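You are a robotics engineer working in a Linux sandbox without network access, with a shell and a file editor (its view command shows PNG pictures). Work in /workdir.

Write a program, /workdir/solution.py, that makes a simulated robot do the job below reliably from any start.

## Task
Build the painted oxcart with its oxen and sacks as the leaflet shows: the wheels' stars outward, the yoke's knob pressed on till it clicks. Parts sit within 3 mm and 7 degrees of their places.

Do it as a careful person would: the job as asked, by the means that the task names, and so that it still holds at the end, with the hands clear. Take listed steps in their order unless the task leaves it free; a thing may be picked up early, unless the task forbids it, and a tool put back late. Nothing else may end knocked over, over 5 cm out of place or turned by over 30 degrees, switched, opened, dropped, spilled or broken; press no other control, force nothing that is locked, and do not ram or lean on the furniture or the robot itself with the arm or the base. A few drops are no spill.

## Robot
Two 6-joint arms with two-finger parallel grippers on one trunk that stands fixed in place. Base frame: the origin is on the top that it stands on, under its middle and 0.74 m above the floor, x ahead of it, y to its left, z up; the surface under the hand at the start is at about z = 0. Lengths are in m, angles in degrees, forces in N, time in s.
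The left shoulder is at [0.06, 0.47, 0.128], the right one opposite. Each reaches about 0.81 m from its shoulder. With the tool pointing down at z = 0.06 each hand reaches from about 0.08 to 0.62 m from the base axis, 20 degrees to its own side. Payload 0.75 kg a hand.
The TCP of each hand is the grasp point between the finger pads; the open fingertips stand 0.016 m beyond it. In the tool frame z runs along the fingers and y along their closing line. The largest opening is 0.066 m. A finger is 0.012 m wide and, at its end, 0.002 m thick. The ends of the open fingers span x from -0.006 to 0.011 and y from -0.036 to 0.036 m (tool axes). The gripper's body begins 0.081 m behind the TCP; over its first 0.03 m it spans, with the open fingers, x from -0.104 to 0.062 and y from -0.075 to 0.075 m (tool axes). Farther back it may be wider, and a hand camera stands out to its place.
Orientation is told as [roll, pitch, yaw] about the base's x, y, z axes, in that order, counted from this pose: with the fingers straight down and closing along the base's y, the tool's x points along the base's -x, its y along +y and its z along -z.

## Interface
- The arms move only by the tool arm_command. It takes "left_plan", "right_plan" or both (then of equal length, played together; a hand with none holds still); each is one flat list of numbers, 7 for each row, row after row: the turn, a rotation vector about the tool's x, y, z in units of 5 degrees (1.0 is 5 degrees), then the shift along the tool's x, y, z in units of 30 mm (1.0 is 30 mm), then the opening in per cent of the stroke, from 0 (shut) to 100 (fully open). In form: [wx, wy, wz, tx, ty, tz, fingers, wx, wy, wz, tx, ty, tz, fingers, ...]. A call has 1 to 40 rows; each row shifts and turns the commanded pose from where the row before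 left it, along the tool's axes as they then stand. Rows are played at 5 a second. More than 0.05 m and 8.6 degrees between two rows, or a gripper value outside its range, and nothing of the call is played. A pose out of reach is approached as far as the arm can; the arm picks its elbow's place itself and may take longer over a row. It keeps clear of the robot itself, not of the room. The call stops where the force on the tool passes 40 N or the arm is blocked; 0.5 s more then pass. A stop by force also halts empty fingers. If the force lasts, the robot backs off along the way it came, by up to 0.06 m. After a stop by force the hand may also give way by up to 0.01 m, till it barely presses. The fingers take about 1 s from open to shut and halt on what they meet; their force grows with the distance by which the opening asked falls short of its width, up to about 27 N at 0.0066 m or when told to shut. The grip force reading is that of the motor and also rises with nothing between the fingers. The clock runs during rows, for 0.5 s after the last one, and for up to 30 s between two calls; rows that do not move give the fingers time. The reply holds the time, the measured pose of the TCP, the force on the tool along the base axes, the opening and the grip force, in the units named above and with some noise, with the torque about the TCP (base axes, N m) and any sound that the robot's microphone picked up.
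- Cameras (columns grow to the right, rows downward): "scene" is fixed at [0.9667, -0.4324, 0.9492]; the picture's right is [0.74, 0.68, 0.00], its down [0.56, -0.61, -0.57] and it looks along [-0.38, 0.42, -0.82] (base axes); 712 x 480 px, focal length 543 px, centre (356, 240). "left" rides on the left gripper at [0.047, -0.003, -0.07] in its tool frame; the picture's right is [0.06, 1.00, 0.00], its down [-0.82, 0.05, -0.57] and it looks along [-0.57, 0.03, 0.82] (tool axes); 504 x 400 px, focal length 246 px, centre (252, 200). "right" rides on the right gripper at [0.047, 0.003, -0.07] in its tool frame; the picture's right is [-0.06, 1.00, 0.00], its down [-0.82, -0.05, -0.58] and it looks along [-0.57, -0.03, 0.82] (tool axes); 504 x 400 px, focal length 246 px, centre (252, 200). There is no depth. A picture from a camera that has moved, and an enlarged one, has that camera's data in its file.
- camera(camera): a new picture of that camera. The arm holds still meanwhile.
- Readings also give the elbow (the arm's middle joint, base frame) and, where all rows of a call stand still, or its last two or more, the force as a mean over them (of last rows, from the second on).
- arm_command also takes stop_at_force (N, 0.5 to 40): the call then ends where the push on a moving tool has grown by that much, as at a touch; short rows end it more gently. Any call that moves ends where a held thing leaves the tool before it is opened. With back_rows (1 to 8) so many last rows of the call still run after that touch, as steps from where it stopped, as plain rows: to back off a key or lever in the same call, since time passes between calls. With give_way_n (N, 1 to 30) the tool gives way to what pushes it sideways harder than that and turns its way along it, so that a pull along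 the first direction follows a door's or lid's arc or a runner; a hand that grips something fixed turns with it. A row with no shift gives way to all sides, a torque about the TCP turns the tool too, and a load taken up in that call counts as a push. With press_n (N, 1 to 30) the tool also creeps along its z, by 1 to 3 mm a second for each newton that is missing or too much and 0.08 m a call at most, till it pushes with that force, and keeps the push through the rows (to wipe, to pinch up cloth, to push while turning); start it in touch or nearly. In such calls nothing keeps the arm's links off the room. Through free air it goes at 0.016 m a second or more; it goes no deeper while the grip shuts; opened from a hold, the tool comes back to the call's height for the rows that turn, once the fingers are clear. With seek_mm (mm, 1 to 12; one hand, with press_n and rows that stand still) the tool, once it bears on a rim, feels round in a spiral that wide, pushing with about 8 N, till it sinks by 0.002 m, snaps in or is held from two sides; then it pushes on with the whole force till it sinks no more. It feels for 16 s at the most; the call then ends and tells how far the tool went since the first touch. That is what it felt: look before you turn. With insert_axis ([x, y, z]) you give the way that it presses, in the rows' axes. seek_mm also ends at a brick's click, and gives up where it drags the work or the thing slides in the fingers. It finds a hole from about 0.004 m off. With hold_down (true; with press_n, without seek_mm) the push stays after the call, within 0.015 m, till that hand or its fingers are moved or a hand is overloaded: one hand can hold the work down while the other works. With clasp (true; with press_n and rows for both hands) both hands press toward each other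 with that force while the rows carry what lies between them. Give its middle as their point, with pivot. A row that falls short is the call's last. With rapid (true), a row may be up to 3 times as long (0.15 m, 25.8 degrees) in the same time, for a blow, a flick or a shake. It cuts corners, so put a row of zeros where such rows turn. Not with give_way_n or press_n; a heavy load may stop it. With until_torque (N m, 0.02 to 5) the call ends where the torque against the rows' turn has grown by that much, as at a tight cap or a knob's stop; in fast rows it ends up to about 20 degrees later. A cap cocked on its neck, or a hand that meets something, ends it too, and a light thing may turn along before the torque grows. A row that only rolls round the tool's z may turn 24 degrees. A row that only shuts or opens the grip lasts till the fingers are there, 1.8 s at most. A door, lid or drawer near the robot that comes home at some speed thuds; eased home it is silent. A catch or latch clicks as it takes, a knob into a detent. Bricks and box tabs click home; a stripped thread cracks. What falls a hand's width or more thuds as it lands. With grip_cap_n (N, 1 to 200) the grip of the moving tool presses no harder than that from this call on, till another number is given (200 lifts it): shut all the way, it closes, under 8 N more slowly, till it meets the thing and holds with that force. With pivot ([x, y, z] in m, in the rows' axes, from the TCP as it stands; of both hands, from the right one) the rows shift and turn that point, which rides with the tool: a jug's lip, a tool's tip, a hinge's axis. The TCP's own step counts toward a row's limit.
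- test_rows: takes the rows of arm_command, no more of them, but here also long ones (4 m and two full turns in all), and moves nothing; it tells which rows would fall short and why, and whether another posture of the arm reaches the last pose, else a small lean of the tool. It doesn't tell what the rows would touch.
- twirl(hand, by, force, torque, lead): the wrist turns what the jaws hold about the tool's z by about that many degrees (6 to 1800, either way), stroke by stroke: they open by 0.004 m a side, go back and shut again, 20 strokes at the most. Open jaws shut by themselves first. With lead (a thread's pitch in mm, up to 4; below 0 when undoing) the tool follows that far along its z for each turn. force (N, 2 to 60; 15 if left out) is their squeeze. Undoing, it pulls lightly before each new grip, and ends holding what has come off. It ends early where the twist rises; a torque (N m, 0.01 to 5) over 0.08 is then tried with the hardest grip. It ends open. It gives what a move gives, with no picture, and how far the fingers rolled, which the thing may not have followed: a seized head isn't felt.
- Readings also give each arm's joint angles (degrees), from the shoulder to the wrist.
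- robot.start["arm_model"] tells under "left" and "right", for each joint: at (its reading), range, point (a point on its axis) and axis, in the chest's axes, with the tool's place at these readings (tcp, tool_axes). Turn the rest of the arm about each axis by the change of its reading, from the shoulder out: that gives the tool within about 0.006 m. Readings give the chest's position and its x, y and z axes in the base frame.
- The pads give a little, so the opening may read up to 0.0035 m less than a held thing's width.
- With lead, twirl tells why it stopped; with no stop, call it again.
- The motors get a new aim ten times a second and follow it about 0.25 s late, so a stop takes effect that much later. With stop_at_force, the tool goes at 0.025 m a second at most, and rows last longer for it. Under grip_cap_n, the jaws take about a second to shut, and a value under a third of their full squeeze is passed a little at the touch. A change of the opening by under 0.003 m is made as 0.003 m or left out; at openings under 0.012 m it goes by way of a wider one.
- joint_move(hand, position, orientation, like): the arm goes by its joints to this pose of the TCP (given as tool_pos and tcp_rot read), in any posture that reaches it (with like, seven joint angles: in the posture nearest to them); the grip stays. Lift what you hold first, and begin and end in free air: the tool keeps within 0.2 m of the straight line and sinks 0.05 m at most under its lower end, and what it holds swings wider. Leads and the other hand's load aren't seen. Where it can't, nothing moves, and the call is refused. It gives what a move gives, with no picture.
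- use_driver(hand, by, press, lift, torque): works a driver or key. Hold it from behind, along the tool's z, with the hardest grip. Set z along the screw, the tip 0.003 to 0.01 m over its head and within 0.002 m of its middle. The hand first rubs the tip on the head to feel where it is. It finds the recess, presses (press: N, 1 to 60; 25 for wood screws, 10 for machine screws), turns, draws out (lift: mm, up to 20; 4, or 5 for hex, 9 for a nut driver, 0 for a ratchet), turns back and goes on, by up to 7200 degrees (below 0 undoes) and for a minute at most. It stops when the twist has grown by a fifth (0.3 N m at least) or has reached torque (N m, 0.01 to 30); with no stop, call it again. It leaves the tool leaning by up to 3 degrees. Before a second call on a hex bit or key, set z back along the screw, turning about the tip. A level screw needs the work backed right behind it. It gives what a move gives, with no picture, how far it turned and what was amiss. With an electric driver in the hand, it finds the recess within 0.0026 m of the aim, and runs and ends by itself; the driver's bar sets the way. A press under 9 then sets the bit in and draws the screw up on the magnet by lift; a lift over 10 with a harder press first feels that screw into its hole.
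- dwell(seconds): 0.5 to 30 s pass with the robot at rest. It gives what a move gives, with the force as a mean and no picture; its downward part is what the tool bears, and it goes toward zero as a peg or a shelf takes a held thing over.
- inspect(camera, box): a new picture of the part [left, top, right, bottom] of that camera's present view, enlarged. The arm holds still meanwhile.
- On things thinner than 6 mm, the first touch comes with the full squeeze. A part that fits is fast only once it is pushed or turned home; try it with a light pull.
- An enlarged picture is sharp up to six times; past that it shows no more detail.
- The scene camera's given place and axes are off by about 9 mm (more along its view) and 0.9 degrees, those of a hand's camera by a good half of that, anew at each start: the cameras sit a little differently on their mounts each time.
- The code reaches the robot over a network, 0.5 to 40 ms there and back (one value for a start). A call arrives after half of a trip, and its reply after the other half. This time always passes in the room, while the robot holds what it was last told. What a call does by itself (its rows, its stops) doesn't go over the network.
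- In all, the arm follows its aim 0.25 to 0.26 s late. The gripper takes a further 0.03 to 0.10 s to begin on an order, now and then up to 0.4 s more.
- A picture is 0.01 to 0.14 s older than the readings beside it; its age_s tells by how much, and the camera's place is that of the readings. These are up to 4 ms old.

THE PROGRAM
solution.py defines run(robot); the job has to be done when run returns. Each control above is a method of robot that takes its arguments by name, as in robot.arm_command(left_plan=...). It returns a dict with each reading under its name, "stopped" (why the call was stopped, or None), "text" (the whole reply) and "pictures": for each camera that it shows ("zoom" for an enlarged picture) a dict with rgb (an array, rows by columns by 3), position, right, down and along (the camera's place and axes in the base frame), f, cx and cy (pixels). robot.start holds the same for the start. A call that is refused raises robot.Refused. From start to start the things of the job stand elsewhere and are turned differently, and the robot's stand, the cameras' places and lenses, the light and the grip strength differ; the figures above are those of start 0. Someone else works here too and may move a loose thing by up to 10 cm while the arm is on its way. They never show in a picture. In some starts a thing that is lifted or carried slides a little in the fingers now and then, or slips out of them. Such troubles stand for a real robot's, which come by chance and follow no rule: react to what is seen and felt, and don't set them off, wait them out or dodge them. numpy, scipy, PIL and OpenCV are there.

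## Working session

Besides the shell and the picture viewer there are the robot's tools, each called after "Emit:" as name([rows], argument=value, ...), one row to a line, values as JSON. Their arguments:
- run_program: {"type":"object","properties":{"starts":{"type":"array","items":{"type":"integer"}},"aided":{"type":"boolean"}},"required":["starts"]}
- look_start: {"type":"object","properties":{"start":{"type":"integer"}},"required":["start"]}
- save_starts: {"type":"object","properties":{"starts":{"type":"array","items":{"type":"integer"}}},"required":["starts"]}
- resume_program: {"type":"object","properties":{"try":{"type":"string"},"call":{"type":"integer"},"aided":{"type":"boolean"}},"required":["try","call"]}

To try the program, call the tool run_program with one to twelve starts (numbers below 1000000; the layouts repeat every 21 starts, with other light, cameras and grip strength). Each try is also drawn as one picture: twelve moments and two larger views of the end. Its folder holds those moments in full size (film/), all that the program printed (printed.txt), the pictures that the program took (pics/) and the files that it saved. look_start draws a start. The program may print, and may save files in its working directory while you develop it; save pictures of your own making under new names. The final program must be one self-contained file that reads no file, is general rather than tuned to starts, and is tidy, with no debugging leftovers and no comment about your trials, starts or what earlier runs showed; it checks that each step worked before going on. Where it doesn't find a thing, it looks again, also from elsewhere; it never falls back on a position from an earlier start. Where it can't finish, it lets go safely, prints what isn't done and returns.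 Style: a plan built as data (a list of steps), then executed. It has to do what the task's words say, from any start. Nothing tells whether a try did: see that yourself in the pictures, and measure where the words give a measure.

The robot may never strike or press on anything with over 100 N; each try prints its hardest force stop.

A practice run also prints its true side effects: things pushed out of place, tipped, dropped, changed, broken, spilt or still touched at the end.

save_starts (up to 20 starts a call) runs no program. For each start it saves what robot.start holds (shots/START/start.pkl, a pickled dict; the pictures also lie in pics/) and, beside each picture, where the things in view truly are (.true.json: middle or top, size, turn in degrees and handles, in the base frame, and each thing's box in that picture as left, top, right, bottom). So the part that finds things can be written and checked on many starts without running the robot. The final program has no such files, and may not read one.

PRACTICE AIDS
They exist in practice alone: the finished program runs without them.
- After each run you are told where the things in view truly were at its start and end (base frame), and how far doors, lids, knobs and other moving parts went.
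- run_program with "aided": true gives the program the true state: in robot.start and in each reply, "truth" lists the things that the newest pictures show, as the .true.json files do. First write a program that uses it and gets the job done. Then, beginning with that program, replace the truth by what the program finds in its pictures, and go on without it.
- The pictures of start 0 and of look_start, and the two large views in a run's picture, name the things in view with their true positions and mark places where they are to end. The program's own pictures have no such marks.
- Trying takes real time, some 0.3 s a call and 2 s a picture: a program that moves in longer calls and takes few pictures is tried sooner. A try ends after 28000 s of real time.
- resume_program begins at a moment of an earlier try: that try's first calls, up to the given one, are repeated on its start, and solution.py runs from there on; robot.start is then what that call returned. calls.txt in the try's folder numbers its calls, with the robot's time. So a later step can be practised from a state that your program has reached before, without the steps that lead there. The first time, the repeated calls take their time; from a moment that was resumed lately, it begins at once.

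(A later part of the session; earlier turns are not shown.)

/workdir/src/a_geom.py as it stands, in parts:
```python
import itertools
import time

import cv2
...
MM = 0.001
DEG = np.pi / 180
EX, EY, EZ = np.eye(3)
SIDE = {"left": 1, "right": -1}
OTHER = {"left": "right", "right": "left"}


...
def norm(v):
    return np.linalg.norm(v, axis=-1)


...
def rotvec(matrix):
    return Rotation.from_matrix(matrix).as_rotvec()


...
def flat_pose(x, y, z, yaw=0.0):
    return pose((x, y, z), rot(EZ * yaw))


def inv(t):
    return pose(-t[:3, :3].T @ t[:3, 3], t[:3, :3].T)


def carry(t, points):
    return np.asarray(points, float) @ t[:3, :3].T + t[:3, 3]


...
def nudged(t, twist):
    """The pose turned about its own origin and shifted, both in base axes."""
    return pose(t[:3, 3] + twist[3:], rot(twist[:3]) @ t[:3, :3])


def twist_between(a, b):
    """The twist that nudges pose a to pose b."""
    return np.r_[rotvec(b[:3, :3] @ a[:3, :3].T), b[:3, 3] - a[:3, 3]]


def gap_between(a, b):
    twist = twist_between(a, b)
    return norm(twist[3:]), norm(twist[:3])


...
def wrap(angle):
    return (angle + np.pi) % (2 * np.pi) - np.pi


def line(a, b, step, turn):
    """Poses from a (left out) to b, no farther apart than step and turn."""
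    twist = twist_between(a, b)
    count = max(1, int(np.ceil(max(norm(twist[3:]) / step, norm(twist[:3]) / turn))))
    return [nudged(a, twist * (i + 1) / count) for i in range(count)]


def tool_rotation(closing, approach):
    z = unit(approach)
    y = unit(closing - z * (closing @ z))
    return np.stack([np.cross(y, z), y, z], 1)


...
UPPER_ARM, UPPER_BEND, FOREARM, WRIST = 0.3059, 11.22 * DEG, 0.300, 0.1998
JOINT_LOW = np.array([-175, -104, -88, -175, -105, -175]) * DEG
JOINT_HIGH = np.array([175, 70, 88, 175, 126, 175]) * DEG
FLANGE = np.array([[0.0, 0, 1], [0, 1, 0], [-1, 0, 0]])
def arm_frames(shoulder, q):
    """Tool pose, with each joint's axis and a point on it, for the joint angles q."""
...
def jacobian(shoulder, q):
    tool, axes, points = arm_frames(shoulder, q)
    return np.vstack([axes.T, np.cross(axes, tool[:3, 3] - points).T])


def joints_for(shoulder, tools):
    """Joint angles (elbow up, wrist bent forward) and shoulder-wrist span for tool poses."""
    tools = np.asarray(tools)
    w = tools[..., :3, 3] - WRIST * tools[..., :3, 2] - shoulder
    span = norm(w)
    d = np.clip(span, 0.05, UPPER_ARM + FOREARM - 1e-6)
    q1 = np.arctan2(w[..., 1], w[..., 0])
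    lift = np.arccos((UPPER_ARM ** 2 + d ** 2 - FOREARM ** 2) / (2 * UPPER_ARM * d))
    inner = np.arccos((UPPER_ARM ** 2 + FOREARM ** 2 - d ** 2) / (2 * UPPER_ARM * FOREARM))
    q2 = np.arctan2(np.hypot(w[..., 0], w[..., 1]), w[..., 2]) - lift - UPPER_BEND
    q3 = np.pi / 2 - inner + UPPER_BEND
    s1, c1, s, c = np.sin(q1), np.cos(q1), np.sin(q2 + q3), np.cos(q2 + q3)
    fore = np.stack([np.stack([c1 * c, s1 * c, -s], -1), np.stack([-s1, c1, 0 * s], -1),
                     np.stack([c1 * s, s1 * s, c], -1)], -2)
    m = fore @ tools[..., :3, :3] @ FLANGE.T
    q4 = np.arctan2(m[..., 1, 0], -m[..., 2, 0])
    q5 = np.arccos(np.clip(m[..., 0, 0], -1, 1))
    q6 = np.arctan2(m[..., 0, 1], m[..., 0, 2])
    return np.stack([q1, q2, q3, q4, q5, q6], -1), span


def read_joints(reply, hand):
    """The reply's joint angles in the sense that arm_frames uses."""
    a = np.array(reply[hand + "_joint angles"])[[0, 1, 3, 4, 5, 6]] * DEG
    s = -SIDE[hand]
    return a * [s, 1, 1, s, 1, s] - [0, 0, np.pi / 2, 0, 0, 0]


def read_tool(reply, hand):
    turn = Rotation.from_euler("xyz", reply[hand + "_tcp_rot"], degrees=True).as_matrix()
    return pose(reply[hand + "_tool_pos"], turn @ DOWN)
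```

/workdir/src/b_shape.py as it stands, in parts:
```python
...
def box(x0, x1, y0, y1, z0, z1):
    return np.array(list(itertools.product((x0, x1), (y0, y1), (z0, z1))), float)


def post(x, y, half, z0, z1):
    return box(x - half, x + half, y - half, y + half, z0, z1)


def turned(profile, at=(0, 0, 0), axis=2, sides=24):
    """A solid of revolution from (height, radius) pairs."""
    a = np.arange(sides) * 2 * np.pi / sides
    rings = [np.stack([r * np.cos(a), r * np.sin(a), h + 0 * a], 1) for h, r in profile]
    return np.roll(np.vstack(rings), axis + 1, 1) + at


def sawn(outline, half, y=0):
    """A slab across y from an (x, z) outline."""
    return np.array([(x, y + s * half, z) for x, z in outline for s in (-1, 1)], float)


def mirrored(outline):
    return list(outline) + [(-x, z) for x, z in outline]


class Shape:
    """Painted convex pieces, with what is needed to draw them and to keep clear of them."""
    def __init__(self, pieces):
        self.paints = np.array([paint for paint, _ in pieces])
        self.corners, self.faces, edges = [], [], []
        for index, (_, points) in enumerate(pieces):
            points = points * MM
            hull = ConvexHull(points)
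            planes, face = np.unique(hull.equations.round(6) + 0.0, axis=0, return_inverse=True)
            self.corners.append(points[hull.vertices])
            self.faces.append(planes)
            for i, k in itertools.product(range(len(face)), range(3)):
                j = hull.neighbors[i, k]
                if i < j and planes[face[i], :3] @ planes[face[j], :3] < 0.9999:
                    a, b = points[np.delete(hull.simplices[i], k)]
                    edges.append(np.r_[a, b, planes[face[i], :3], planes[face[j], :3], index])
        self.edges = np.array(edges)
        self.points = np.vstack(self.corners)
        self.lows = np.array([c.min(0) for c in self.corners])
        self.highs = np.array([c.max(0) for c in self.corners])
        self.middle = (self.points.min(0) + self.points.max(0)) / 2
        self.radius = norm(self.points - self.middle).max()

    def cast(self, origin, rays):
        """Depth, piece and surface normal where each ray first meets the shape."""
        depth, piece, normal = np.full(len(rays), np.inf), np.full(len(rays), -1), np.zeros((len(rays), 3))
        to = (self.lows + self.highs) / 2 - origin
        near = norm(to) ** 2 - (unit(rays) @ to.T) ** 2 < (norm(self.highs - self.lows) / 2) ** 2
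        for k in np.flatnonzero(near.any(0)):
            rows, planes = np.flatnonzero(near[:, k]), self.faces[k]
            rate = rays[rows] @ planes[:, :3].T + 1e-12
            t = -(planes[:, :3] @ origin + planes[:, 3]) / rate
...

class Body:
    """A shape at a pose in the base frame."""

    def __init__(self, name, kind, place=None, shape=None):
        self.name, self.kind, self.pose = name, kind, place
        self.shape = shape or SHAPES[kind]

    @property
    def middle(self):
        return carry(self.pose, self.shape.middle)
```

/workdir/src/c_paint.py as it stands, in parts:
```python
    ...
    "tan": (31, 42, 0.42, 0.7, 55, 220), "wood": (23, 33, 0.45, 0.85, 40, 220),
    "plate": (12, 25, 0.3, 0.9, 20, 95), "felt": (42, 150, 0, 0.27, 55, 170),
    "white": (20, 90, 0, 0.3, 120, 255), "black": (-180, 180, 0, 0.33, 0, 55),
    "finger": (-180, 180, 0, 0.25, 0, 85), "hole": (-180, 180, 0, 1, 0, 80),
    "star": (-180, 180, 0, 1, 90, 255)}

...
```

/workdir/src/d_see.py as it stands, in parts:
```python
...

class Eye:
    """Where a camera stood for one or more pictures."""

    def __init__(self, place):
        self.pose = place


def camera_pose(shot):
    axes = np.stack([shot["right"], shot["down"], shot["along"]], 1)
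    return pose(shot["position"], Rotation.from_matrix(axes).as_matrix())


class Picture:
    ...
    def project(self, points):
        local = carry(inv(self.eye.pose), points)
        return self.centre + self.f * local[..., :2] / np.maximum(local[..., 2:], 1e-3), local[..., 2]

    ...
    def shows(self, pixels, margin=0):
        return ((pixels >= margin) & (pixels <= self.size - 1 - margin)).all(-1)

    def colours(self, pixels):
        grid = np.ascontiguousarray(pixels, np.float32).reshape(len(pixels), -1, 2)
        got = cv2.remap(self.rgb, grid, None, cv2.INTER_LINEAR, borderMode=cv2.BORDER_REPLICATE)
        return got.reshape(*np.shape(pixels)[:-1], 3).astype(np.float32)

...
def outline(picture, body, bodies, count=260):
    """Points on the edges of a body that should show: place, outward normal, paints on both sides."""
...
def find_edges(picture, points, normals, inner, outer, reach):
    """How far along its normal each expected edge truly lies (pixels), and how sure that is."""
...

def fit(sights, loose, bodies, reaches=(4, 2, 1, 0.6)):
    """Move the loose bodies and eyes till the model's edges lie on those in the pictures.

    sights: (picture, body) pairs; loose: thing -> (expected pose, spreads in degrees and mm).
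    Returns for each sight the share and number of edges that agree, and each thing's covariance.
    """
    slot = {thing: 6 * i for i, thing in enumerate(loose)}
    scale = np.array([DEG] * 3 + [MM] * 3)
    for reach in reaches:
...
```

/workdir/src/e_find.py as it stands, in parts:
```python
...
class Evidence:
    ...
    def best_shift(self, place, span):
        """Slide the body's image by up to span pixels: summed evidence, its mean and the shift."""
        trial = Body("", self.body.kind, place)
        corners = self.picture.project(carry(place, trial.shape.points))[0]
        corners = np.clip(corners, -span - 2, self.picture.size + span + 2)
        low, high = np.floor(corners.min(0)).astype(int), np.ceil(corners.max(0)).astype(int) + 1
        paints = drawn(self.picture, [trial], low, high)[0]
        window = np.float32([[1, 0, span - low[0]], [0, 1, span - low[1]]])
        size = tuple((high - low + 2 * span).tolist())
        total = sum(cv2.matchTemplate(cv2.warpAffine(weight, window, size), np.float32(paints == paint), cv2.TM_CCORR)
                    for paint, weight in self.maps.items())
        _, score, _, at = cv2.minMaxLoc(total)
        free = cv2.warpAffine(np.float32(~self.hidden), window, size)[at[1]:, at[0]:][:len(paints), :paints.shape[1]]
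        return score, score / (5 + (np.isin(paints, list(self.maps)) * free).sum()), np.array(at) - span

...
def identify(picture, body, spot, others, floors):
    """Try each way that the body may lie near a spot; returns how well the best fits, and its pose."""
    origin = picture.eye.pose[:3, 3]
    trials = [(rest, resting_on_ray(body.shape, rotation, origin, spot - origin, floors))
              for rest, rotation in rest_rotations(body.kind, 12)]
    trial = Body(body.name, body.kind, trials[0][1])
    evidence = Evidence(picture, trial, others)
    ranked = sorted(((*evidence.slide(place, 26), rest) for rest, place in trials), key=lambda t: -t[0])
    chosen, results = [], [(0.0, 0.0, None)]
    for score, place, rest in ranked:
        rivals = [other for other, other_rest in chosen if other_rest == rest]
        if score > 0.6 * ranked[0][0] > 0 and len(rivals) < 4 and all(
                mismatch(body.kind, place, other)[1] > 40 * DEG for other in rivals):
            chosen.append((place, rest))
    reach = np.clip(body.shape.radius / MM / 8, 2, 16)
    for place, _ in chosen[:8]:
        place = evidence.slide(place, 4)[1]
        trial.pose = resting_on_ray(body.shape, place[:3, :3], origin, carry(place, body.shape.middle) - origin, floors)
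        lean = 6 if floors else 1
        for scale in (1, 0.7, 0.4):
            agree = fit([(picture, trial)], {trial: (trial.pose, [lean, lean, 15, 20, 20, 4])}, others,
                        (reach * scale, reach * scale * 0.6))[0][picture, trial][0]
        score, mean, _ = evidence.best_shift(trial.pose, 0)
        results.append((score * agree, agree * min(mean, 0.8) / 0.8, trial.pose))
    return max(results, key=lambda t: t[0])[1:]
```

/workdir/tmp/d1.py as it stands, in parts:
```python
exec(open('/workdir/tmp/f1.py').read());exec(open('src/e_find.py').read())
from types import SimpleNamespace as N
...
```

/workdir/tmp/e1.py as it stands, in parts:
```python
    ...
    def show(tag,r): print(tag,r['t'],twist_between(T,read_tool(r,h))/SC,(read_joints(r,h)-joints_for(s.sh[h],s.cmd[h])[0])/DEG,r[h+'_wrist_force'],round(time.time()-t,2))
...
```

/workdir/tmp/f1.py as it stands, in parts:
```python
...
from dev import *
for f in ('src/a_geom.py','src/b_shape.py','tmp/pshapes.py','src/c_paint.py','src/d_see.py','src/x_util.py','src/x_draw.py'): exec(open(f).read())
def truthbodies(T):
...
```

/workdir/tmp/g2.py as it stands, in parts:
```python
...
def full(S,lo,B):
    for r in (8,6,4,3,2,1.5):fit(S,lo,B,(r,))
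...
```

```bash
cd /workdir && mkdir -p old && cp -r src old/src1 && sed -i "s#'src/#'old/src1/#g" tmp/f1.py tmp/d1.py && python3 - <<'E'
s=open('src/a_geom.py').read()
s=s.replace("import itertools\nimport time\n",'"""Builds the painted oxcart: finds each part in the pictures, plans a grip, sets the part in and checks it."""\nimport itertools\nimport time\nfrom collections import namedtuple\nfrom functools import lru_cache\n')
s=s.replace('''EX, EY, EZ = np.eye(3)
''','''EX, EY, EZ = np.eye(3)
BOTH = (-1, 1)
TWIST_UNITS = np.array([DEG] * 3 + [MM] * 3)
''')
s=s.replace('''def tool_rotation(''','''def spread(*sizes):
    """Covariance of a pose from its spreads: three in degrees, three in mm."""
    return np.diag((TWIST_UNITS * sizes) ** 2)


def tool_rotation(''')
s=s.replace('''def joints_for(shoulder, tools):
    """Joint angles (elbow up, wrist bent forward) and shoulder-wrist span for tool poses."""''','''def gravity_torques(q):
    tool, axes, points = arm_frames((0, 0, 0), q)
    links = ((0.8, 0.3 * points[1] + 0.7 * points[2], 1), (0.75, 0.38 * points[2] + 0.62 * points[4], 2),
             (0.75, 0.6 * points[4] + 0.4 * tool[:3, 3], 5))
    return sum(mass * (np.cross(centre - points, -9.8 * EZ) * axes).sum(1) * (np.arange(6) <= last)
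               for mass, centre, last in links)


def joints_for(shoulder, tools, near=np.array([0, 0, 0, 0, 1.5, 0])):
    """Joint angles (elbow up, wrist as like near as may be) and shoulder-wrist span for tool poses."""''')
s=s.replace('''    return np.stack([q1, q2, q3, q4, q5, q6], -1), span
''','''    plain = np.stack([q1, q2, q3, q4, q5, q6], -1)
    flipped = np.stack([q1, q2, q3, wrap(q4 + np.pi), -q5, wrap(q6 + np.pi)], -1)
    return np.where((norm(plain - near) < norm(flipped - near))[..., None], plain, flipped), span
''')
s=s.replace("JOINT_LOW = np.array([-175, -104, -88, -175, -105, -175]) * DEG\nJOINT_HIGH = np.array([175, 70, 88, 175, 126, 175]) * DEG","JOINT_LOW = np.array([-100, -60, -80, -150, -95, -160]) * DEG\nJOINT_HIGH = np.array([100, 67, 70, 150, 118, 160]) * DEG")
open('src/a_geom.py','w').write(s)
s=open('src/b_shape.py').read()
s=s[:s.index('class Body:')]+'''class Frame:
    """A pose in the base frame, which may ride on another frame."""

    def __init__(self, local=None, carrier=None):
        self.local, self.carrier = local, carrier

    @property
    def pose(self):
        return self.carrier.pose @ self.local if self.carrier else self.local

    @pose.setter
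    def pose(self, place):
        self.local = inv(self.carrier.pose) @ place if self.carrier else place

    def ride_on(self, carrier):
        place, self.carrier = self.pose, carrier
        self.pose = place

    def chain(self):
        return [self] + (self.carrier.chain() if self.carrier else [])


class Body(Frame):
    def __init__(self, kind, local=None, carrier=None):
        super().__init__(local, carrier)
        self.kind, self.shape = kind, SHAPES[kind]

    @property
    def middle(self):
        return carry(self.pose, self.shape.middle)


def clearance(points, bodies, far=0.01):
    """The least distance, up to far, between the points and the bodies."""
    points = points.reshape(-1, 3)
    low, high, least = points.min(0) - far, points.max(0) + far, far
    for body in bodies:
        corners = carry(body.pose, body.shape.bounds)
        if (corners.min(0) < high).all() and (corners.max(0) > low).all():
            least = min(least, body.shape.clearance(carry(inv(body.pose), points), far).min())
    return least
'''
s=s.replace('''        self.radius = norm(self.points - self.middle).max()
''','''        self.radius = norm(self.points - self.middle).max()
        self.bounds = box(*np.c_[self.points.min(0), self.points.max(0)].ravel())

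    @lru_cache(maxsize=None)
    def skin(self, spacing):
        """Points about this far apart on all edges."""
        points = np.vstack([self.points] + [np.linspace(e[:3], e[3:6], 2 + int(norm(e[3:6] - e[:3]) / spacing))
                                            for e in self.edges])
        return points[np.unique((points / (0.5 * spacing)).round(), axis=0, return_index=True)[1]]
''')
open('src/b_shape.py','w').write(s)

s=open('src/d_see.py').read()
s=s[:s.index('class Eye:')]+s[s.index('def camera_pose'):s.index('def fit(')]+'''def fit(sights, loose, bodies, reaches):
    """Move the loose frames till the model's edges lie on those in the pictures.

    sights: (picture, body) pairs; loose: frame -> covariance of its pose; reaches: how far to search (mm).
    Returns for each sight how many edges agree and how many should show, and each frame's covariance.
    """
    slot = {frame: slice(6 * i, 6 * i + 6) for i, frame in enumerate(loose)}
    expected = {frame: Frame(frame.local, frame.carrier) for frame in loose}
    for reach in reaches:
        found = {}
        for picture, body in sights:
            seen = outline(picture, body, bodies)
            if seen is not None and len(seen[0]) >= 3:
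                offset, sure = find_edges(picture, *seen, reach * MM)
                target = (picture.project(seen[0])[0] * seen[1]).sum(1) + offset
                found[picture, body] = carry(inv(body.pose), seen[0]), seen[1], target, sure
        for softness in (0.8, 0.5, 0.3, 0.2, 0.2):
            h, g = np.zeros((6 * len(slot),) * 2), np.zeros(6 * len(slot))
            votes = {sight: (0, 0) for sight in sights}
            for frame, at in slot.items():
                h[at, at] = np.linalg.inv(loose[frame])
                g[at] = h[at, at] @ twist_between(frame.pose, expected[frame].pose)
            for (picture, body), (local, normals, target, sure) in found.items():
                points = carry(body.pose, local)
                pixels, depth = picture.project(points)
                miss = target - (pixels * normals).sum(1)
                zoom = picture.f / np.maximum(depth, 0.02)
                pull = np.c_[normals, -((pixels - picture.centre) * normals).sum(1) / picture.f]
                pull = zoom[:, None] * pull @ picture.eye.pose[:3, :3].T
                noise = np.hypot(0.5, 0.15 * MM * zoom)
                weight = sure / (1 + (miss / np.maximum(noise * 1.5, softness * reach * MM * zoom)) ** 2) ** 2
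                weight /= noise ** 2 * (1 + len(miss) / 40)
                j = np.zeros((len(miss), len(g)))
                for frames, sign in ((body.chain(), 1), (picture.eye.chain(), -1)):
                    for frame in slot.keys() & frames:
                        j[:, slot[frame]] += sign * np.c_[np.cross(points - frame.pose[:3, 3], pull), pull]
                h += j.T @ (j * weight[:, None])
                g += j.T @ (weight * miss)
                votes[picture, body] = np.sum((sure > 0.1) & (np.abs(miss) < 3 * noise)), len(miss)
            change = np.linalg.solve(h, g)
            for frame, at in slot.items():
                frame.pose = nudged(frame.pose, change[at])
    covariance = np.linalg.inv(h)
    return Fit(votes, {frame: covariance[at, at] for frame, at in slot.items()})


class Fit(namedtuple("Fit", "votes covariance")):
    def count(self, bodies, eye=None):
        """How many edges of these bodies agree, and how many should show."""
        return sum((np.array(vote) for (picture, body), vote in self.votes.items()
                    if body in bodies and eye in (None, picture.eye)), np.zeros(2))

    def share(self, bodies, eye=None):
        agreeing, expected = self.count(bodies, eye)
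        return agreeing / (expected + 5)
'''
s=s.replace('''    def colours(self''','''    def may_show(self, body):
        pixel, depth = self.project(body.middle)
        return depth > 0.01 and self.shows(pixel, -body.shape.radius * self.f / depth)

    def colours(self''')
open('src/d_see.py','w').write(s)
s=open('src/e_find.py').read()
s=s.replace('Body("", self.body.kind, place)','Body(self.body.kind, place)').replace('Body(body.name, body.kind, trials[0][1])','Body(body.kind, trials[0][1])')
s=s.replace('''            agree = fit([(picture, trial)], {trial: (trial.pose, [lean, lean, 15, 20, 20, 4])}, others,
                        (reach * scale, reach * scale * 0.6))[0][picture, trial][0]
''','''            agree = fit([(picture, trial)], {trial: spread(lean, lean, 15, 20, 20, 3)}, others,
                        (reach * scale, reach * scale * 0.6)).share([trial])
''')
open('src/e_find.py','w').write(s)
s=open('src/c_paint.py').read()
s=s.replace('''    "star": (-180, 180, 0, 1, 90, 255)}''','''    "star": (-180, 180, 0, 1, 90, 255), "page": (20, 90, 0, 0.3, 100, 255)}''').replace('"felt": (42, 150, 0, 0.27, 55, 170)','"felt": (40, 170, 0, 0.27, 55, 200)')
open('src/c_paint.py','w').write(s)
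E
cat > src/c_parts.py <<'E'


# ---------------------------------------------------------------- the kit and the gripper (mm)

FELT_TOP, PLATE_TOP, DECK_TOP = 10, 14.7, 91.4
AXLE_X, AXLE_Z, POLE_PIN_X = -75, 68.4, 115


def bed_pieces():
    pieces = [
        ("plate", box(-153.2, 153.2, -88.1, 88.1, 0, PLATE_TOP)), ("plain", post(AXLE_X, 0, 12, 15, 60)),
        ("red", box(-143.6, -6.4, -50.8, 50.8, 77.1, DECK_TOP)), ("yellow", box(-6.4, 126.8, -5.6, 5.6, 77.3, 89.5)),
        ("brass", post(POLE_PIN_X, 0, 3.05, 89.5, 101)), ("blue", box(-84, -66, -54.6, 54.6, 59.4, 77.1)),
        ("brass", turned([(101, 2.4), (109.4, 2.4), (110.6, 1.5)], (POLE_PIN_X, 0, 0), sides=12)),
        ("wood", turned([(-89.5, 6.05), (89.5, 6.05)], (AXLE_X, 0, AXLE_Z), axis=1))]
    for s in BOTH:
        pieces += [("hole", post(AXLE_X + a * 58.1, s * 40.15, 5.25, DECK_TOP, DECK_TOP + 0.02)) for a in BOTH]
        pieces += [("hole", turned([(5.5, 2.2), (6.06, 2.2)], (AXLE_X, s * 80.3, AXLE_Z), sides=12))]
        pieces += [("plate", box(x0, x1, s * y0, s * y1, PLATE_TOP, 19.2)) for x0, x1, y0, y1 in (
            (24.6, 116.1, 21.5, 23.5), (24.6, 116.1, 56.7, 58.7), (24.6, 26.6, 21.5, 58.7), (114.1, 116.1, 21.5, 58.7))]
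    return pieces


def tray_pieces(inward):
    pieces = [("felt", box(-69, 239.5, -104.6, 174.4, 0, FELT_TOP)), ("wood", box(-34.8, 34.8, -9.8, 9.8, 10, 22)),
              ("wood", box(-49.8, -30.2, 75.2, 124.8, 10, 22)), ("wood", box(-29.3, 29.3, -80.5, -59.5, 10, 31)),
              ("plain", box(-42, 42, -74, -66, 10, 18)), ("wood", turned([(10, 8.9), (28, 8.9)], (105, -70, 0)))]
    pieces += [("wood", turned([(10, 13.4), (24.5, 13.4)], (105, y, 0))) for y in (-10, 50)]
    return [(paint, points * [1, inward, 1]) for paint, points in pieces]


def ox_pieces(hide):
    trunk = [(18.7, 65.4), (6.8, 73.5), (-56.6, 64.8), (-60.2, 48.5), (-52.6, 33.2), (-7, 28.6), (18.7, 33.8)]
    pieces = [(hide, sawn(trunk, 13.5)), (hide, sawn([(39.1, 66.2), (18.7, 65.4), (18.7, 36), (39.1, 49.7)], 8.3)),
              (hide, sawn([(39.1, 68.7), (39.1, 48), (56.8, 40), (63.5, 46), (50.9, 68.7)], 9.7)),
              ("green", box(-57.9, 25.1, -14.5, 14.5, 0, 5.7))]
    for s in BOTH:
        pieces += [(hide, box(x - 4.8, x + 4.8, s * 4.6, s * 12.3, 5.7, 34)) for x in (10.7, -47.4)]
        pieces += [("horn", np.vstack([box(44, 50, s * 9, s * 10, 62, 68), box(45, 49, s * 18, s * 20, 67, 71),
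                                       box(47, 49, s * 22, s * 23, 80, 81)]))]
    return pieces


def yoke_pieces():
    cuts = [(0, 0), (20.4, 0.2), (32.9, 5), (47.2, 5), (60.1, 0.1), (67, 2.1)]
    pieces = [("yellow" if i == 2 else "blue", sawn([(s * x, z + h) for x, z in cuts[i:i + 2] for h in (0, 12.1)], 6.5))
              for i in range(5) for s in BOTH]
    return pieces + [("blue", turned([(0, 9.45), (12.1, 9.45)])), ("hole", post(0, 0, 3.2, -0.02, 12.2))]


def finger_pieces(side):
    def slab(rows):
        return np.array([(x, side * y, z) for x, z, back in rows for y in (0.108 * (16 - z) - 0.1, back)])

    blade = [(-0.6, 16, 0.6), (9.4, 16, 0.6), (-18.7, -31.6, 21.7), (18.9, -31.6, 21.7),
             (-25.7, -50, 26.2), (22.6, -50, 26.2)]
    knuckle = [(16.7, -33.4, 22.2), (24.9, -40.4, 23.9), (27.4, -44.8, 24.9), (27.4, -49.8, 26.2),
               (22.9, -55.7, 26), (15, -55, 26)]
    return [("finger", slab(blade)), ("finger", slab(knuckle)), ("robot", box(-19, 19, side * 7, side * 25, -72, -50))]


SHAPES = {name: Shape(pieces) for name, pieces in {
    "bed": bed_pieces(), "right tray": tray_pieces(1), "left tray": tray_pieces(-1),
    "leaflet": [("page", sawn([(0, 7), (-150, 266), (-153, 265), (-3, 6)], 210.5)),
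                ("plain", sawn([(-250, 0), (-153, 260), (-4, 0)], 209))],
    "wheel": [("black", turned([(-3.95, 51.2), (3.95, 51.2)], sides=64)),
              ("red", turned([(-3.97, 50), (-3.95, 50)], sides=64)),
              ("star", turned([(3.95, 50), (3.97, 50)], sides=64)),
              ("blue", turned([(3.95, 10.85), (12.8, 10.85)])), ("hole", turned([(-4, 6.35), (12.82, 6.35)]))],
    "linchpin": [("yellow", turned([(15.2, 6.05), (26.1, 6.05), (29, 2.7), (30, 1)])),
                 ("brass", turned([(0, 1.9), (15.2, 1.9)], sides=12))],
    "stake": [("green", post(0, 0, 4.05, 0, 53)), ("green", post(0, 0, 4.8, -12, 0))] + [
        ("green", np.vstack([box(2.85, 8, 2.85, 8, 0, 45.7), box(4.9, 8, 4.9, 8, 0, 51)]) * [a, b, 1])
        for a in BOTH for b in BOTH],
    "side": [("red", sawn(mirrored([(53.2, 0), (53.2, 40.2), (49, 43.1), (27, 46.1), (0, 47.1)]), 2.3))],
    "gate": [("blue", sawn(mirrored([(35.25, 0), (35.25, 42.4), (30, 51), (17, 57.9), (0, 60.3)]), 2.3))],
    "sack": [("tan", turned([(0, 18.3), (6, 23), (20, 23.6), (32, 23.6), (44, 20.5), (54, 8.8)])),
             ("tan", turned([(54, 6), (67.6, 12.9)], sides=12)),
             ("crimson", turned([(54.7, 8.6), (58.6, 8.6)], sides=12)),
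             ("green", turned([(15.8, 23.8), (19.6, 23.8)])), ("green", turned([(23.7, 23.8), (27.4, 23.8)]))],
    "white ox": ox_pieces("white"), "black ox": ox_pieces("black"), "yoke": yoke_pieces(),
    "knob": [("crimson", turned([(0, 7.65), (10.1, 7.65)])),
             ("crimson", turned([(10.1, 7.45), (15.2, 7.3), (16.8, 0.3)])),
             ("hole", turned([(-0.02, 3), (0, 3)], sides=12))],
    "finger 1": finger_pieces(1), "finger -1": finger_pieces(-1),
    "palm": [("robot", box(-20, 20, -75, 75, -100, -70)), ("robot", box(-32, 32, -30, 30, -210, -95)),
             ("robot", box(-104, -30, -25, 25, -145, -88))],
    "lens": [("robot", sawn([(39, -72), (51, -60), (63, -72), (51, -85), (20, -83), (20, -74)], 11))],
    "link": [("robot", box(-35, 335, -30, 30, -30, 30))]}.items()}

# A hold is a point to pinch, the line that the jaws close along, the width there and a cost.
Hold = namedtuple("Hold", "point closing width cost")
# A kind has a telling paint, a symmetry about its z (0: round), the sides it may rest on, and holds.
Kind = namedtuple("Kind", "paint fold rests holds", defaults=((),))
UPRIGHT = (0, 0, -1)
OX_RESTS = (UPRIGHT, (0, 1, -0.1), (0, -1, -0.1))
OX_HOLDS = (Hold((7, 0, 58), EY, 27, 0.3), Hold((-15, 0, 56), EY, 27, 0), Hold((-42, 0, 53), EY, 27, 1),
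            Hold((-20, 0, 50), EZ, 41, 1))
KINDS = {
    "bed": Kind("red", 1, (UPRIGHT,)), "leaflet": Kind("page", 1, (UPRIGHT,)),
    "left tray": Kind("felt", 1, (UPRIGHT,)), "right tray": Kind("felt", 1, (UPRIGHT,)),
    "wheel": Kind("black", 0, (UPRIGHT, (0.22, 0, 0.98), (1, 0, 0)),
                  (Hold((36, 0, 0), EZ, 8, 0), Hold((0, 0, 10), EX, 21.7, 2))),
    "linchpin": Kind("yellow", 0, (UPRIGHT, (1, 0, -0.12)), (Hold((0, 0, 21.5), EX, 12, 0),)),
    "stake": Kind("green", 4, (UPRIGHT, (1, 0, 0)),
                  (Hold((0, 0, 25), EX, 16, 0), Hold((0, 0, 39), EX, 16, 0.3), Hold((0, 0, 6), EX, 16, 1))),
    "side": Kind("red", 2, (UPRIGHT, (0, 1, 0)),
                 (Hold((0, 0, 33), EY, 4.6, 0), Hold((25, 0, 33), EY, 4.6, 1), Hold((0, 0, 23.5), EZ, 47, 1))),
    "gate": Kind("blue", 2, (UPRIGHT, (0, 1, 0)),
                 (Hold((0, 0, 42), EY, 4.6, 0), Hold((0, 0, 52), EY, 4.6, 0.7), Hold((0, 0, 30), EZ, 60, 1))),
    "sack": Kind("tan", 0, (UPRIGHT, (1, 0, 0)), (Hold((0, 0, 59), EX, 18, 0), Hold((0, 0, 28), EX, 47, 0))),
    "white ox": Kind("white", 1, OX_RESTS, OX_HOLDS), "black ox": Kind("black", 1, OX_RESTS, OX_HOLDS),
    "yoke": Kind("blue", 2, (UPRIGHT, (0, 1, 0), (0, 0, 1)),
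                 (Hold((22, 0, 8), EY, 13, 0), Hold((40, 0, 11), EY, 13, 0.7), Hold((53, 0, 9.5), EY, 13, 2),
                  Hold((40, 0, 11), EZ, 12, 1))),
    "knob": Kind("crimson", 0, (UPRIGHT, (1, 0, 0), (0, 0, 1)), (Hold((0, 0, 8.5), EX, 15.3, 0),))}


# ---------------------------------------------------------------- the plan

# Each step sets a kind of part at a place on the bed. The part goes in along way; it meets its seat
# depth mm before it is home, and comes straight from lead mm before that.
Step = namedtuple("Step", "name kind place way depth lead")


def standing(name, kind, x, y, z, yaw, depth, lead):
    return Step(name, kind, flat_pose(x * MM, y * MM, z * MM, yaw * DEG), -EZ, depth * MM, lead * MM)


PLAN = [
    *(Step(f"{side} wheel", "wheel", pose(np.array([AXLE_X, s * 59.8, AXLE_Z]) * MM, tool_rotation(EZ, s * EY)),
           -s * EY, 33.7 * MM, 14 * MM) for side, s in SIDE.items()),
    *(standing(f"{side} linchpin", "linchpin", AXLE_X, s * 80.3, 59.2, 0, 15.2, 16) for side, s in SIDE.items()),
    *(standing(f"{end} {side} stake", "stake", AXLE_X + e * 58.1, s * 40.15, DECK_TOP, 0, 12, 16)
      for end, e in (("front", 1), ("rear", -1)) for side, s in SIDE.items()),
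    *(standing(f"{side} side", "side", AXLE_X, s * 40.15, DECK_TOP, 0, 53, 16) for side, s in SIDE.items()),
    standing("front gate", "gate", AXLE_X + 58.1, 0, DECK_TOP, 90, 53, 16),
    standing("rear gate", "gate", AXLE_X - 58.1, 0, DECK_TOP, 90, 53, 16),
    standing("front sack", "sack", AXLE_X + 27, 0, DECK_TOP, 0, 0, 75),
    standing("rear sack", "sack", AXLE_X - 27, 0, DECK_TOP, 0, 0, 75),
    standing("white ox", "white ox", 86.8, -40.1, PLATE_TOP, 0, 4.5, 100),
    standing("black ox", "black ox", 86.8, 40.1, PLATE_TOP, 0, 4.5, 100),
    standing("yoke", "yoke", POLE_PIN_X, 0, 89.5, 90, 21.1, 16),
    standing("knob", "knob", POLE_PIN_X, 0, 101.6, 0, 9, 16)]
E
cat > src/f_arm.py <<'E'


# ---------------------------------------------------------------- one arm

STROKE = 0.066
PINCH = np.array([4, 0, 12.5]) * MM


class Trouble(Exception):
    """Something didn't go as planned; the step is taken up again from a fresh look."""


class Arm:
    """Drives one soft arm, and learns from its pictures how far its readings are off."""

    STRAY = spread(0.3, 0.3, 0.3, 1.3, 1.3, 1.3)
    DEAD_BAND = np.array([0.04, 0.1, 0.07, 0.12, 0.12, 0.2]) * DEG

    def __init__(self, robot, hand):
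        self.robot, self.hand, start = robot, hand, robot.start
        self.q, reading = read_joints(start, hand), read_tool(start, hand)
        self.shoulder = np.array(start["chest position"]) + [0.06, 0.47 * SIDE[hand], 0]
        self.tool = Frame(reading)
        self.eye = Frame(inv(reading) @ camera_pose(start["pictures"][hand]), self.tool)
        self.lens = start["pictures"][hand]
        self.fingers = [Body(f"finger {s}", pose(), self.tool) for s in BOTH]
        self.links = [Body("link"), Body("link")]
        self.bodies = self.fingers + self.links + [Body("palm", pose(), self.tool)]
        self.held, self.opening, self.heard = None, STROKE, ""
        # Offsets of the six joints, of the arm's base, of the tool, and what strays from these near the last look.
        self.offsets, self.anchor = np.zeros(24), reading
        self.doubt = np.diag(np.r_[np.full(6, 2 * DEG) ** 2, np.diag(spread(0.3, 0.3, 0.3, 14, 14, 3)),
                                   np.diag(spread(0.5, 0.5, 0.5, 1.5, 1.5, 1.5)), np.diag(self.STRAY)])
        self.way, self.bias, self.play = np.zeros((3, 6))
        self.command = arm_frames(self.shoulder, self.q - self.lag(self.q, self.way))[0]
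        self.take(start)

    # -- where the tool truly is

    def nearness(self, tool):
        distance, angle = gap_between(tool, self.anchor)
        return np.exp(-distance / 0.25 - angle / 1.5)

    def mounts(self, offsets):
        return nudged(pose(self.shoulder), offsets[6:12]), nudged(pose(), offsets[12:18])

    def tool_at(self, q, offsets=None):
        offsets = self.offsets if offsets is None else offsets
        base, tip = self.mounts(offsets)
        tool = base @ arm_frames((0, 0, 0), q + offsets[:6])[0] @ tip
        return nudged(tool, offsets[18:] * self.nearness(tool))

    def joints(self, tools, **near):
        """Joint readings and spans that put the tool at these poses."""
        base, tip = self.mounts(self.offsets)
        q, span = joints_for(np.zeros(3), inv(base) @ tools @ inv(tip), **near)
        return q - self.offsets[:6], span

    def expect(self):
        """Make ready for a look from here; returns the covariance of the tool's pose."""
        keep = np.r_[np.ones(18), np.full(6, min(self.nearness(self.tool.pose), 0.985))]
        self.offsets, self.doubt, self.anchor = self.offsets * keep, self.doubt * np.outer(keep, keep), self.tool.pose
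        self.doubt[18:, 18:] += (1 - keep[-1] ** 2) * self.STRAY
        self.tool.pose = self.tool_at(self.q)
        slopes = self.slopes()
        return slopes @ self.doubt @ slopes.T

    def slopes(self):
        here = self.tool_at(self.q)
        return np.array([twist_between(here, self.tool_at(self.q, self.offsets + 1e-4 * e)) for e in np.eye(24)]).T / 1e-4

    def learn(self, covariance):
        """Take in that a look has put the tool where it now stands."""
        slopes = self.slopes()
        expected = slopes @ self.doubt @ slopes.T
        gain = self.doubt @ slopes.T @ np.linalg.inv(expected)
        self.anchor = self.tool.pose
        for _ in range(3):
            self.offsets = self.offsets + gain @ twist_between(self.tool_at(self.q), self.tool.pose)
        self.doubt = self.doubt - gain @ (expected - covariance) @ gain.T

    def take(self, reply):
        rough = read_joints(reply, self.hand)
        miss = twist_between(arm_frames(self.shoulder, rough)[0], read_tool(reply, self.hand))
        scale = TWIST_UNITS * [0.05, 0.05, 0.05, 0.1, 0.1, 0.1]
        rate = jacobian(self.shoulder, rough) / scale[:, None]
        self.q = rough + np.linalg.solve(rate.T @ rate + np.eye(6) / (0.1 * DEG) ** 2, rate.T @ (miss / scale))
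        self.width, self.tool.pose = reply[self.hand + "_width"], self.tool_at(self.q)
        for s, finger in zip(BOTH, self.fingers):
            finger.local = pose(EY * s * self.width / 2)
        _, axes, points = arm_frames(self.shoulder + self.offsets[9:12], self.q + self.offsets[:6])
        for link, a, b in zip(self.links, points[1:3], points[[2, 4]]):
            link.pose = pose(a, tool_rotation(axes[1], np.cross(b - a, axes[1])))

    # -- moving

    def lag(self, q, way):
        """How far weight and friction leave each joint from its command when it has moved this way."""
        load = gravity_torques(q)
        friction = [0.2, 0.45, 0.45, 0.2, 0.35, 0.33] + np.abs(load) * [0, 0.11, 0, 1.2, 0.3, 0]
        return (load * [0, 0.17, 0.05, 1.2, 0.7, 0] - way * friction) * DEG + self.bias + way * self.play

    def send(self, commands):
        rows = []
        for command in commands:
            for place in line(self.command, command, 0.045, 8 * DEG):
                move, self.command = inv(self.command) @ place, place
                rows.append([*rotvec(move[:3, :3]) / (5 * DEG), *move[:3, 3] / 0.03, 100 * self.opening / STROKE])
        for first in range(0, len(rows), 40):
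            reply = self.robot.arm_command(**{self.hand + "_plan": np.ravel(rows[first:first + 40]).round(6).tolist()})
            self.take(reply)
            self.heard += reply["text"]
            trace(self, reply)  # dev
            if reply["stopped"]:
                self.command, self.way = read_tool(reply, self.hand), 0 * self.way
                raise Trouble(f"the {self.hand} arm was stopped: {reply['stopped']}")

    def follow(self, path, gain=0.6):
        """Run through joint readings with commands that allow for the lag; gain is how much of the miss to learn."""
        way, slack, commands = self.way, self.q, []
        for q in path:
            way = np.where(np.abs(q - slack) > self.DEAD_BAND, np.sign(q - slack), way)
            slack = np.clip(slack, q - self.DEAD_BAND, q + self.DEAD_BAND)
            if not commands and (way != self.way)[1:3].any():
                commands.append(self.q - self.lag(self.q, 0.75 * way + 0.25 * self.way))
            commands.append(q - self.lag(q, way))
        self.way = way
        self.send([arm_frames(self.shoulder, q)[0] for q in commands])
        miss = np.clip(self.q - path[-1], -DEG, DEG)
        self.bias = np.clip(self.bias + 0.65 * gain * miss, -2.5 * DEG, 2.5 * DEG)
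        self.play = np.clip(self.play + 0.35 * gain * miss * way, -0.6 * DEG, 0.6 * DEG)

    def path_through(self, tools):
        path = [self.q]
        for tool in tools:
            path.append(self.joints(nudged(tool, -self.offsets[18:] * self.nearness(tool)), near=path[-1])[0])
        return path[1:]

    def glide(self, target, step=0.008, gain=0.6):
        self.follow(self.path_through(line(self.tool.pose, target, step, 4 * DEG)), gain)

    def settle(self, target, within=1.0 * MM, tries=4):
        for _ in range(tries):
            self.glide(target)
            if gap_between(self.tool.pose, target)[0] < within:
                break

    def relax(self):
        """Stop pushing in any direction."""
        self.way = 0 * self.way
        self.send([arm_frames(self.shoulder, self.q - self.lag(self.q, self.way))[0]])

    def grip(self, opening):
        self.opening = float(np.clip(opening, 0, STROKE))
        self.send([self.command])
E
python3 - <<'E'
import pickle
st=pickle.load(open('/workdir/shots/3/start.pkl','rb'));print(st['arm_model']['left']);print(st['text'][:300])
for s in range(0,20,2):
    st=pickle.load(open(f'/workdir/shots/{s}/start.pkl','rb'));print(st['left_tool_pos'],st['right_tool_pos'],end=';')
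E
```

```text
{'at': [52.76, 22.42, 0.01, 57.96, -0.01, 100.33, 52.74], 'range': [[-175.0, 175.0], [-104.0, 70.0], [0.0, 0.0], [2.0, 178.0], [-175.0, 175.0], [-105.0, 126.0], [-175.0, 175.0]], 'point': [[0.06, 0.47, -0.048], [0.06, 0.47, 0.0], [0.06, 0.47, 0.0], [0.1625, 0.3351, 0.2547], [0.2819, 0.1781, 0.2881], [0.3415, 0.0996, 0.3048], [0.3408, 0.1007, 0.2001]], 'axis': [[0.0, 0.0, -1.0], [0.7961, 0.6051, 0.0], [0.0, 0.0, 0.0], [0.7961, 0.6051, 0.0], [-0.5966, 0.7849, -0.1672], [0.7961, 0.6052, 0.0003], [0.0072, -0.0099, 0.9999]], 'slides': [False, False, False, False, False, False, False], 'tcp': [0.3402, 0.1016, 0.1051], 'tool_axes': [[-1.0, -0.0005, 0.0064], [-0.0005, 1.0, 0.0099], [-0.0064, 0.0099, -0.9999]]}
t: 0.0
left_tool_pos: [0.3401, 0.1015, 0.2331]
left_tcp_rot: [0.6, 0.4, 0.1]
left_wrist_force: [-0.2, -0.9, -0.8]
left_torque: [-0.01, -0.03, 0.0]
left_width: 0.066
left_grip_force: 0.0
left_joint angles: [52.8, 22.4, 0.0, 58.0, 0.0, 100.3, 52.7]
left_elbow: [0.162, 0.3351, 0.3831]
right_tool_pos: [
[0.3188, 0.1538, 0.2731] [0.3304, -0.1278, 0.2324];[0.3123, 0.1675, 0.2337] [0.3167, -0.1589, 0.2334];[0.303, 0.1847, 0.2898] [0.2828, -0.066, 0.2681];[0.3236, 0.1442, 0.2332] [0.3296, -0.1305, 0.2325];[0.3763, 0.2364, 0.2347] [0.3473, -0.0717, 0.2324];[0.3362, 0.1134, 0.2698] [0.3137, -0.1653, 0.2789];[0.3165, 0.1599, 0.2338] [0.3393, -0.1015, 0.232];[0.3149, 0.162, 0.2339] [0.3389, -0.1033, 0.233];[0.3298, 0.7148, 0.221] [0.314, -0.1649, 0.2669];[0.3245, 0.1436, 0.2582] [0.3342, -0.1172, 0.2326];
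```

```bash
cd /workdir && ls && ls src tmp runs && wc -l src/*
```

```text
dev.py
mont.py
old
pics
runs
shots
solution.py
src
start0
tmp
tools_sheet.py
runs:
002_start1
003_start13
004_start0
004_start18
004_start3
005_start1
005_start9
006_start12
006_start14
006_start17
006_start9
007_start10
008_start10
009_start21

src:
a_geom.py
b_shape.py
c_paint.py
c_parts.py
d_see.py
e_find.py
f_arm.py
x_draw.py
x_util.py

tmp:
G.pkl
a.png
arm.pkl
b.png
ba.py
c1.py
c2.py
cal.pkl
col.pkl
d1.py
e1.py
e2.py
e3.py
e4.py
f1.py
f2.py
f3.py
g1.py
g2.py
g3.py
g4.py
g5.py
h1.py
h2.py
k1.py
k2.py
m.py
m1.png
m2.png
par.json
pshapes.py
r1.py
r2.py
r3.py
sheet0.png
sheet1.png
sheet2.png
sheet3.png
sheet4.png
st0.pkl
st18.pkl
st3.pkl
sv_004_start0.pkl
sv_004_start18.pkl
sv_004_start3.pkl
sv_006_start12.pkl
sv_006_start14.pkl
sv_006_start17.pkl
sv_006_start9.pkl
sv_009_start21.pkl
  175 src/a_geom.py
  129 src/b_shape.py
   33 src/c_paint.py
  144 src/c_parts.py
  172 src/d_see.py
  146 src/e_find.py
  155 src/f_arm.py
   13 src/x_draw.py
   23 src/x_util.py
  990 total
```

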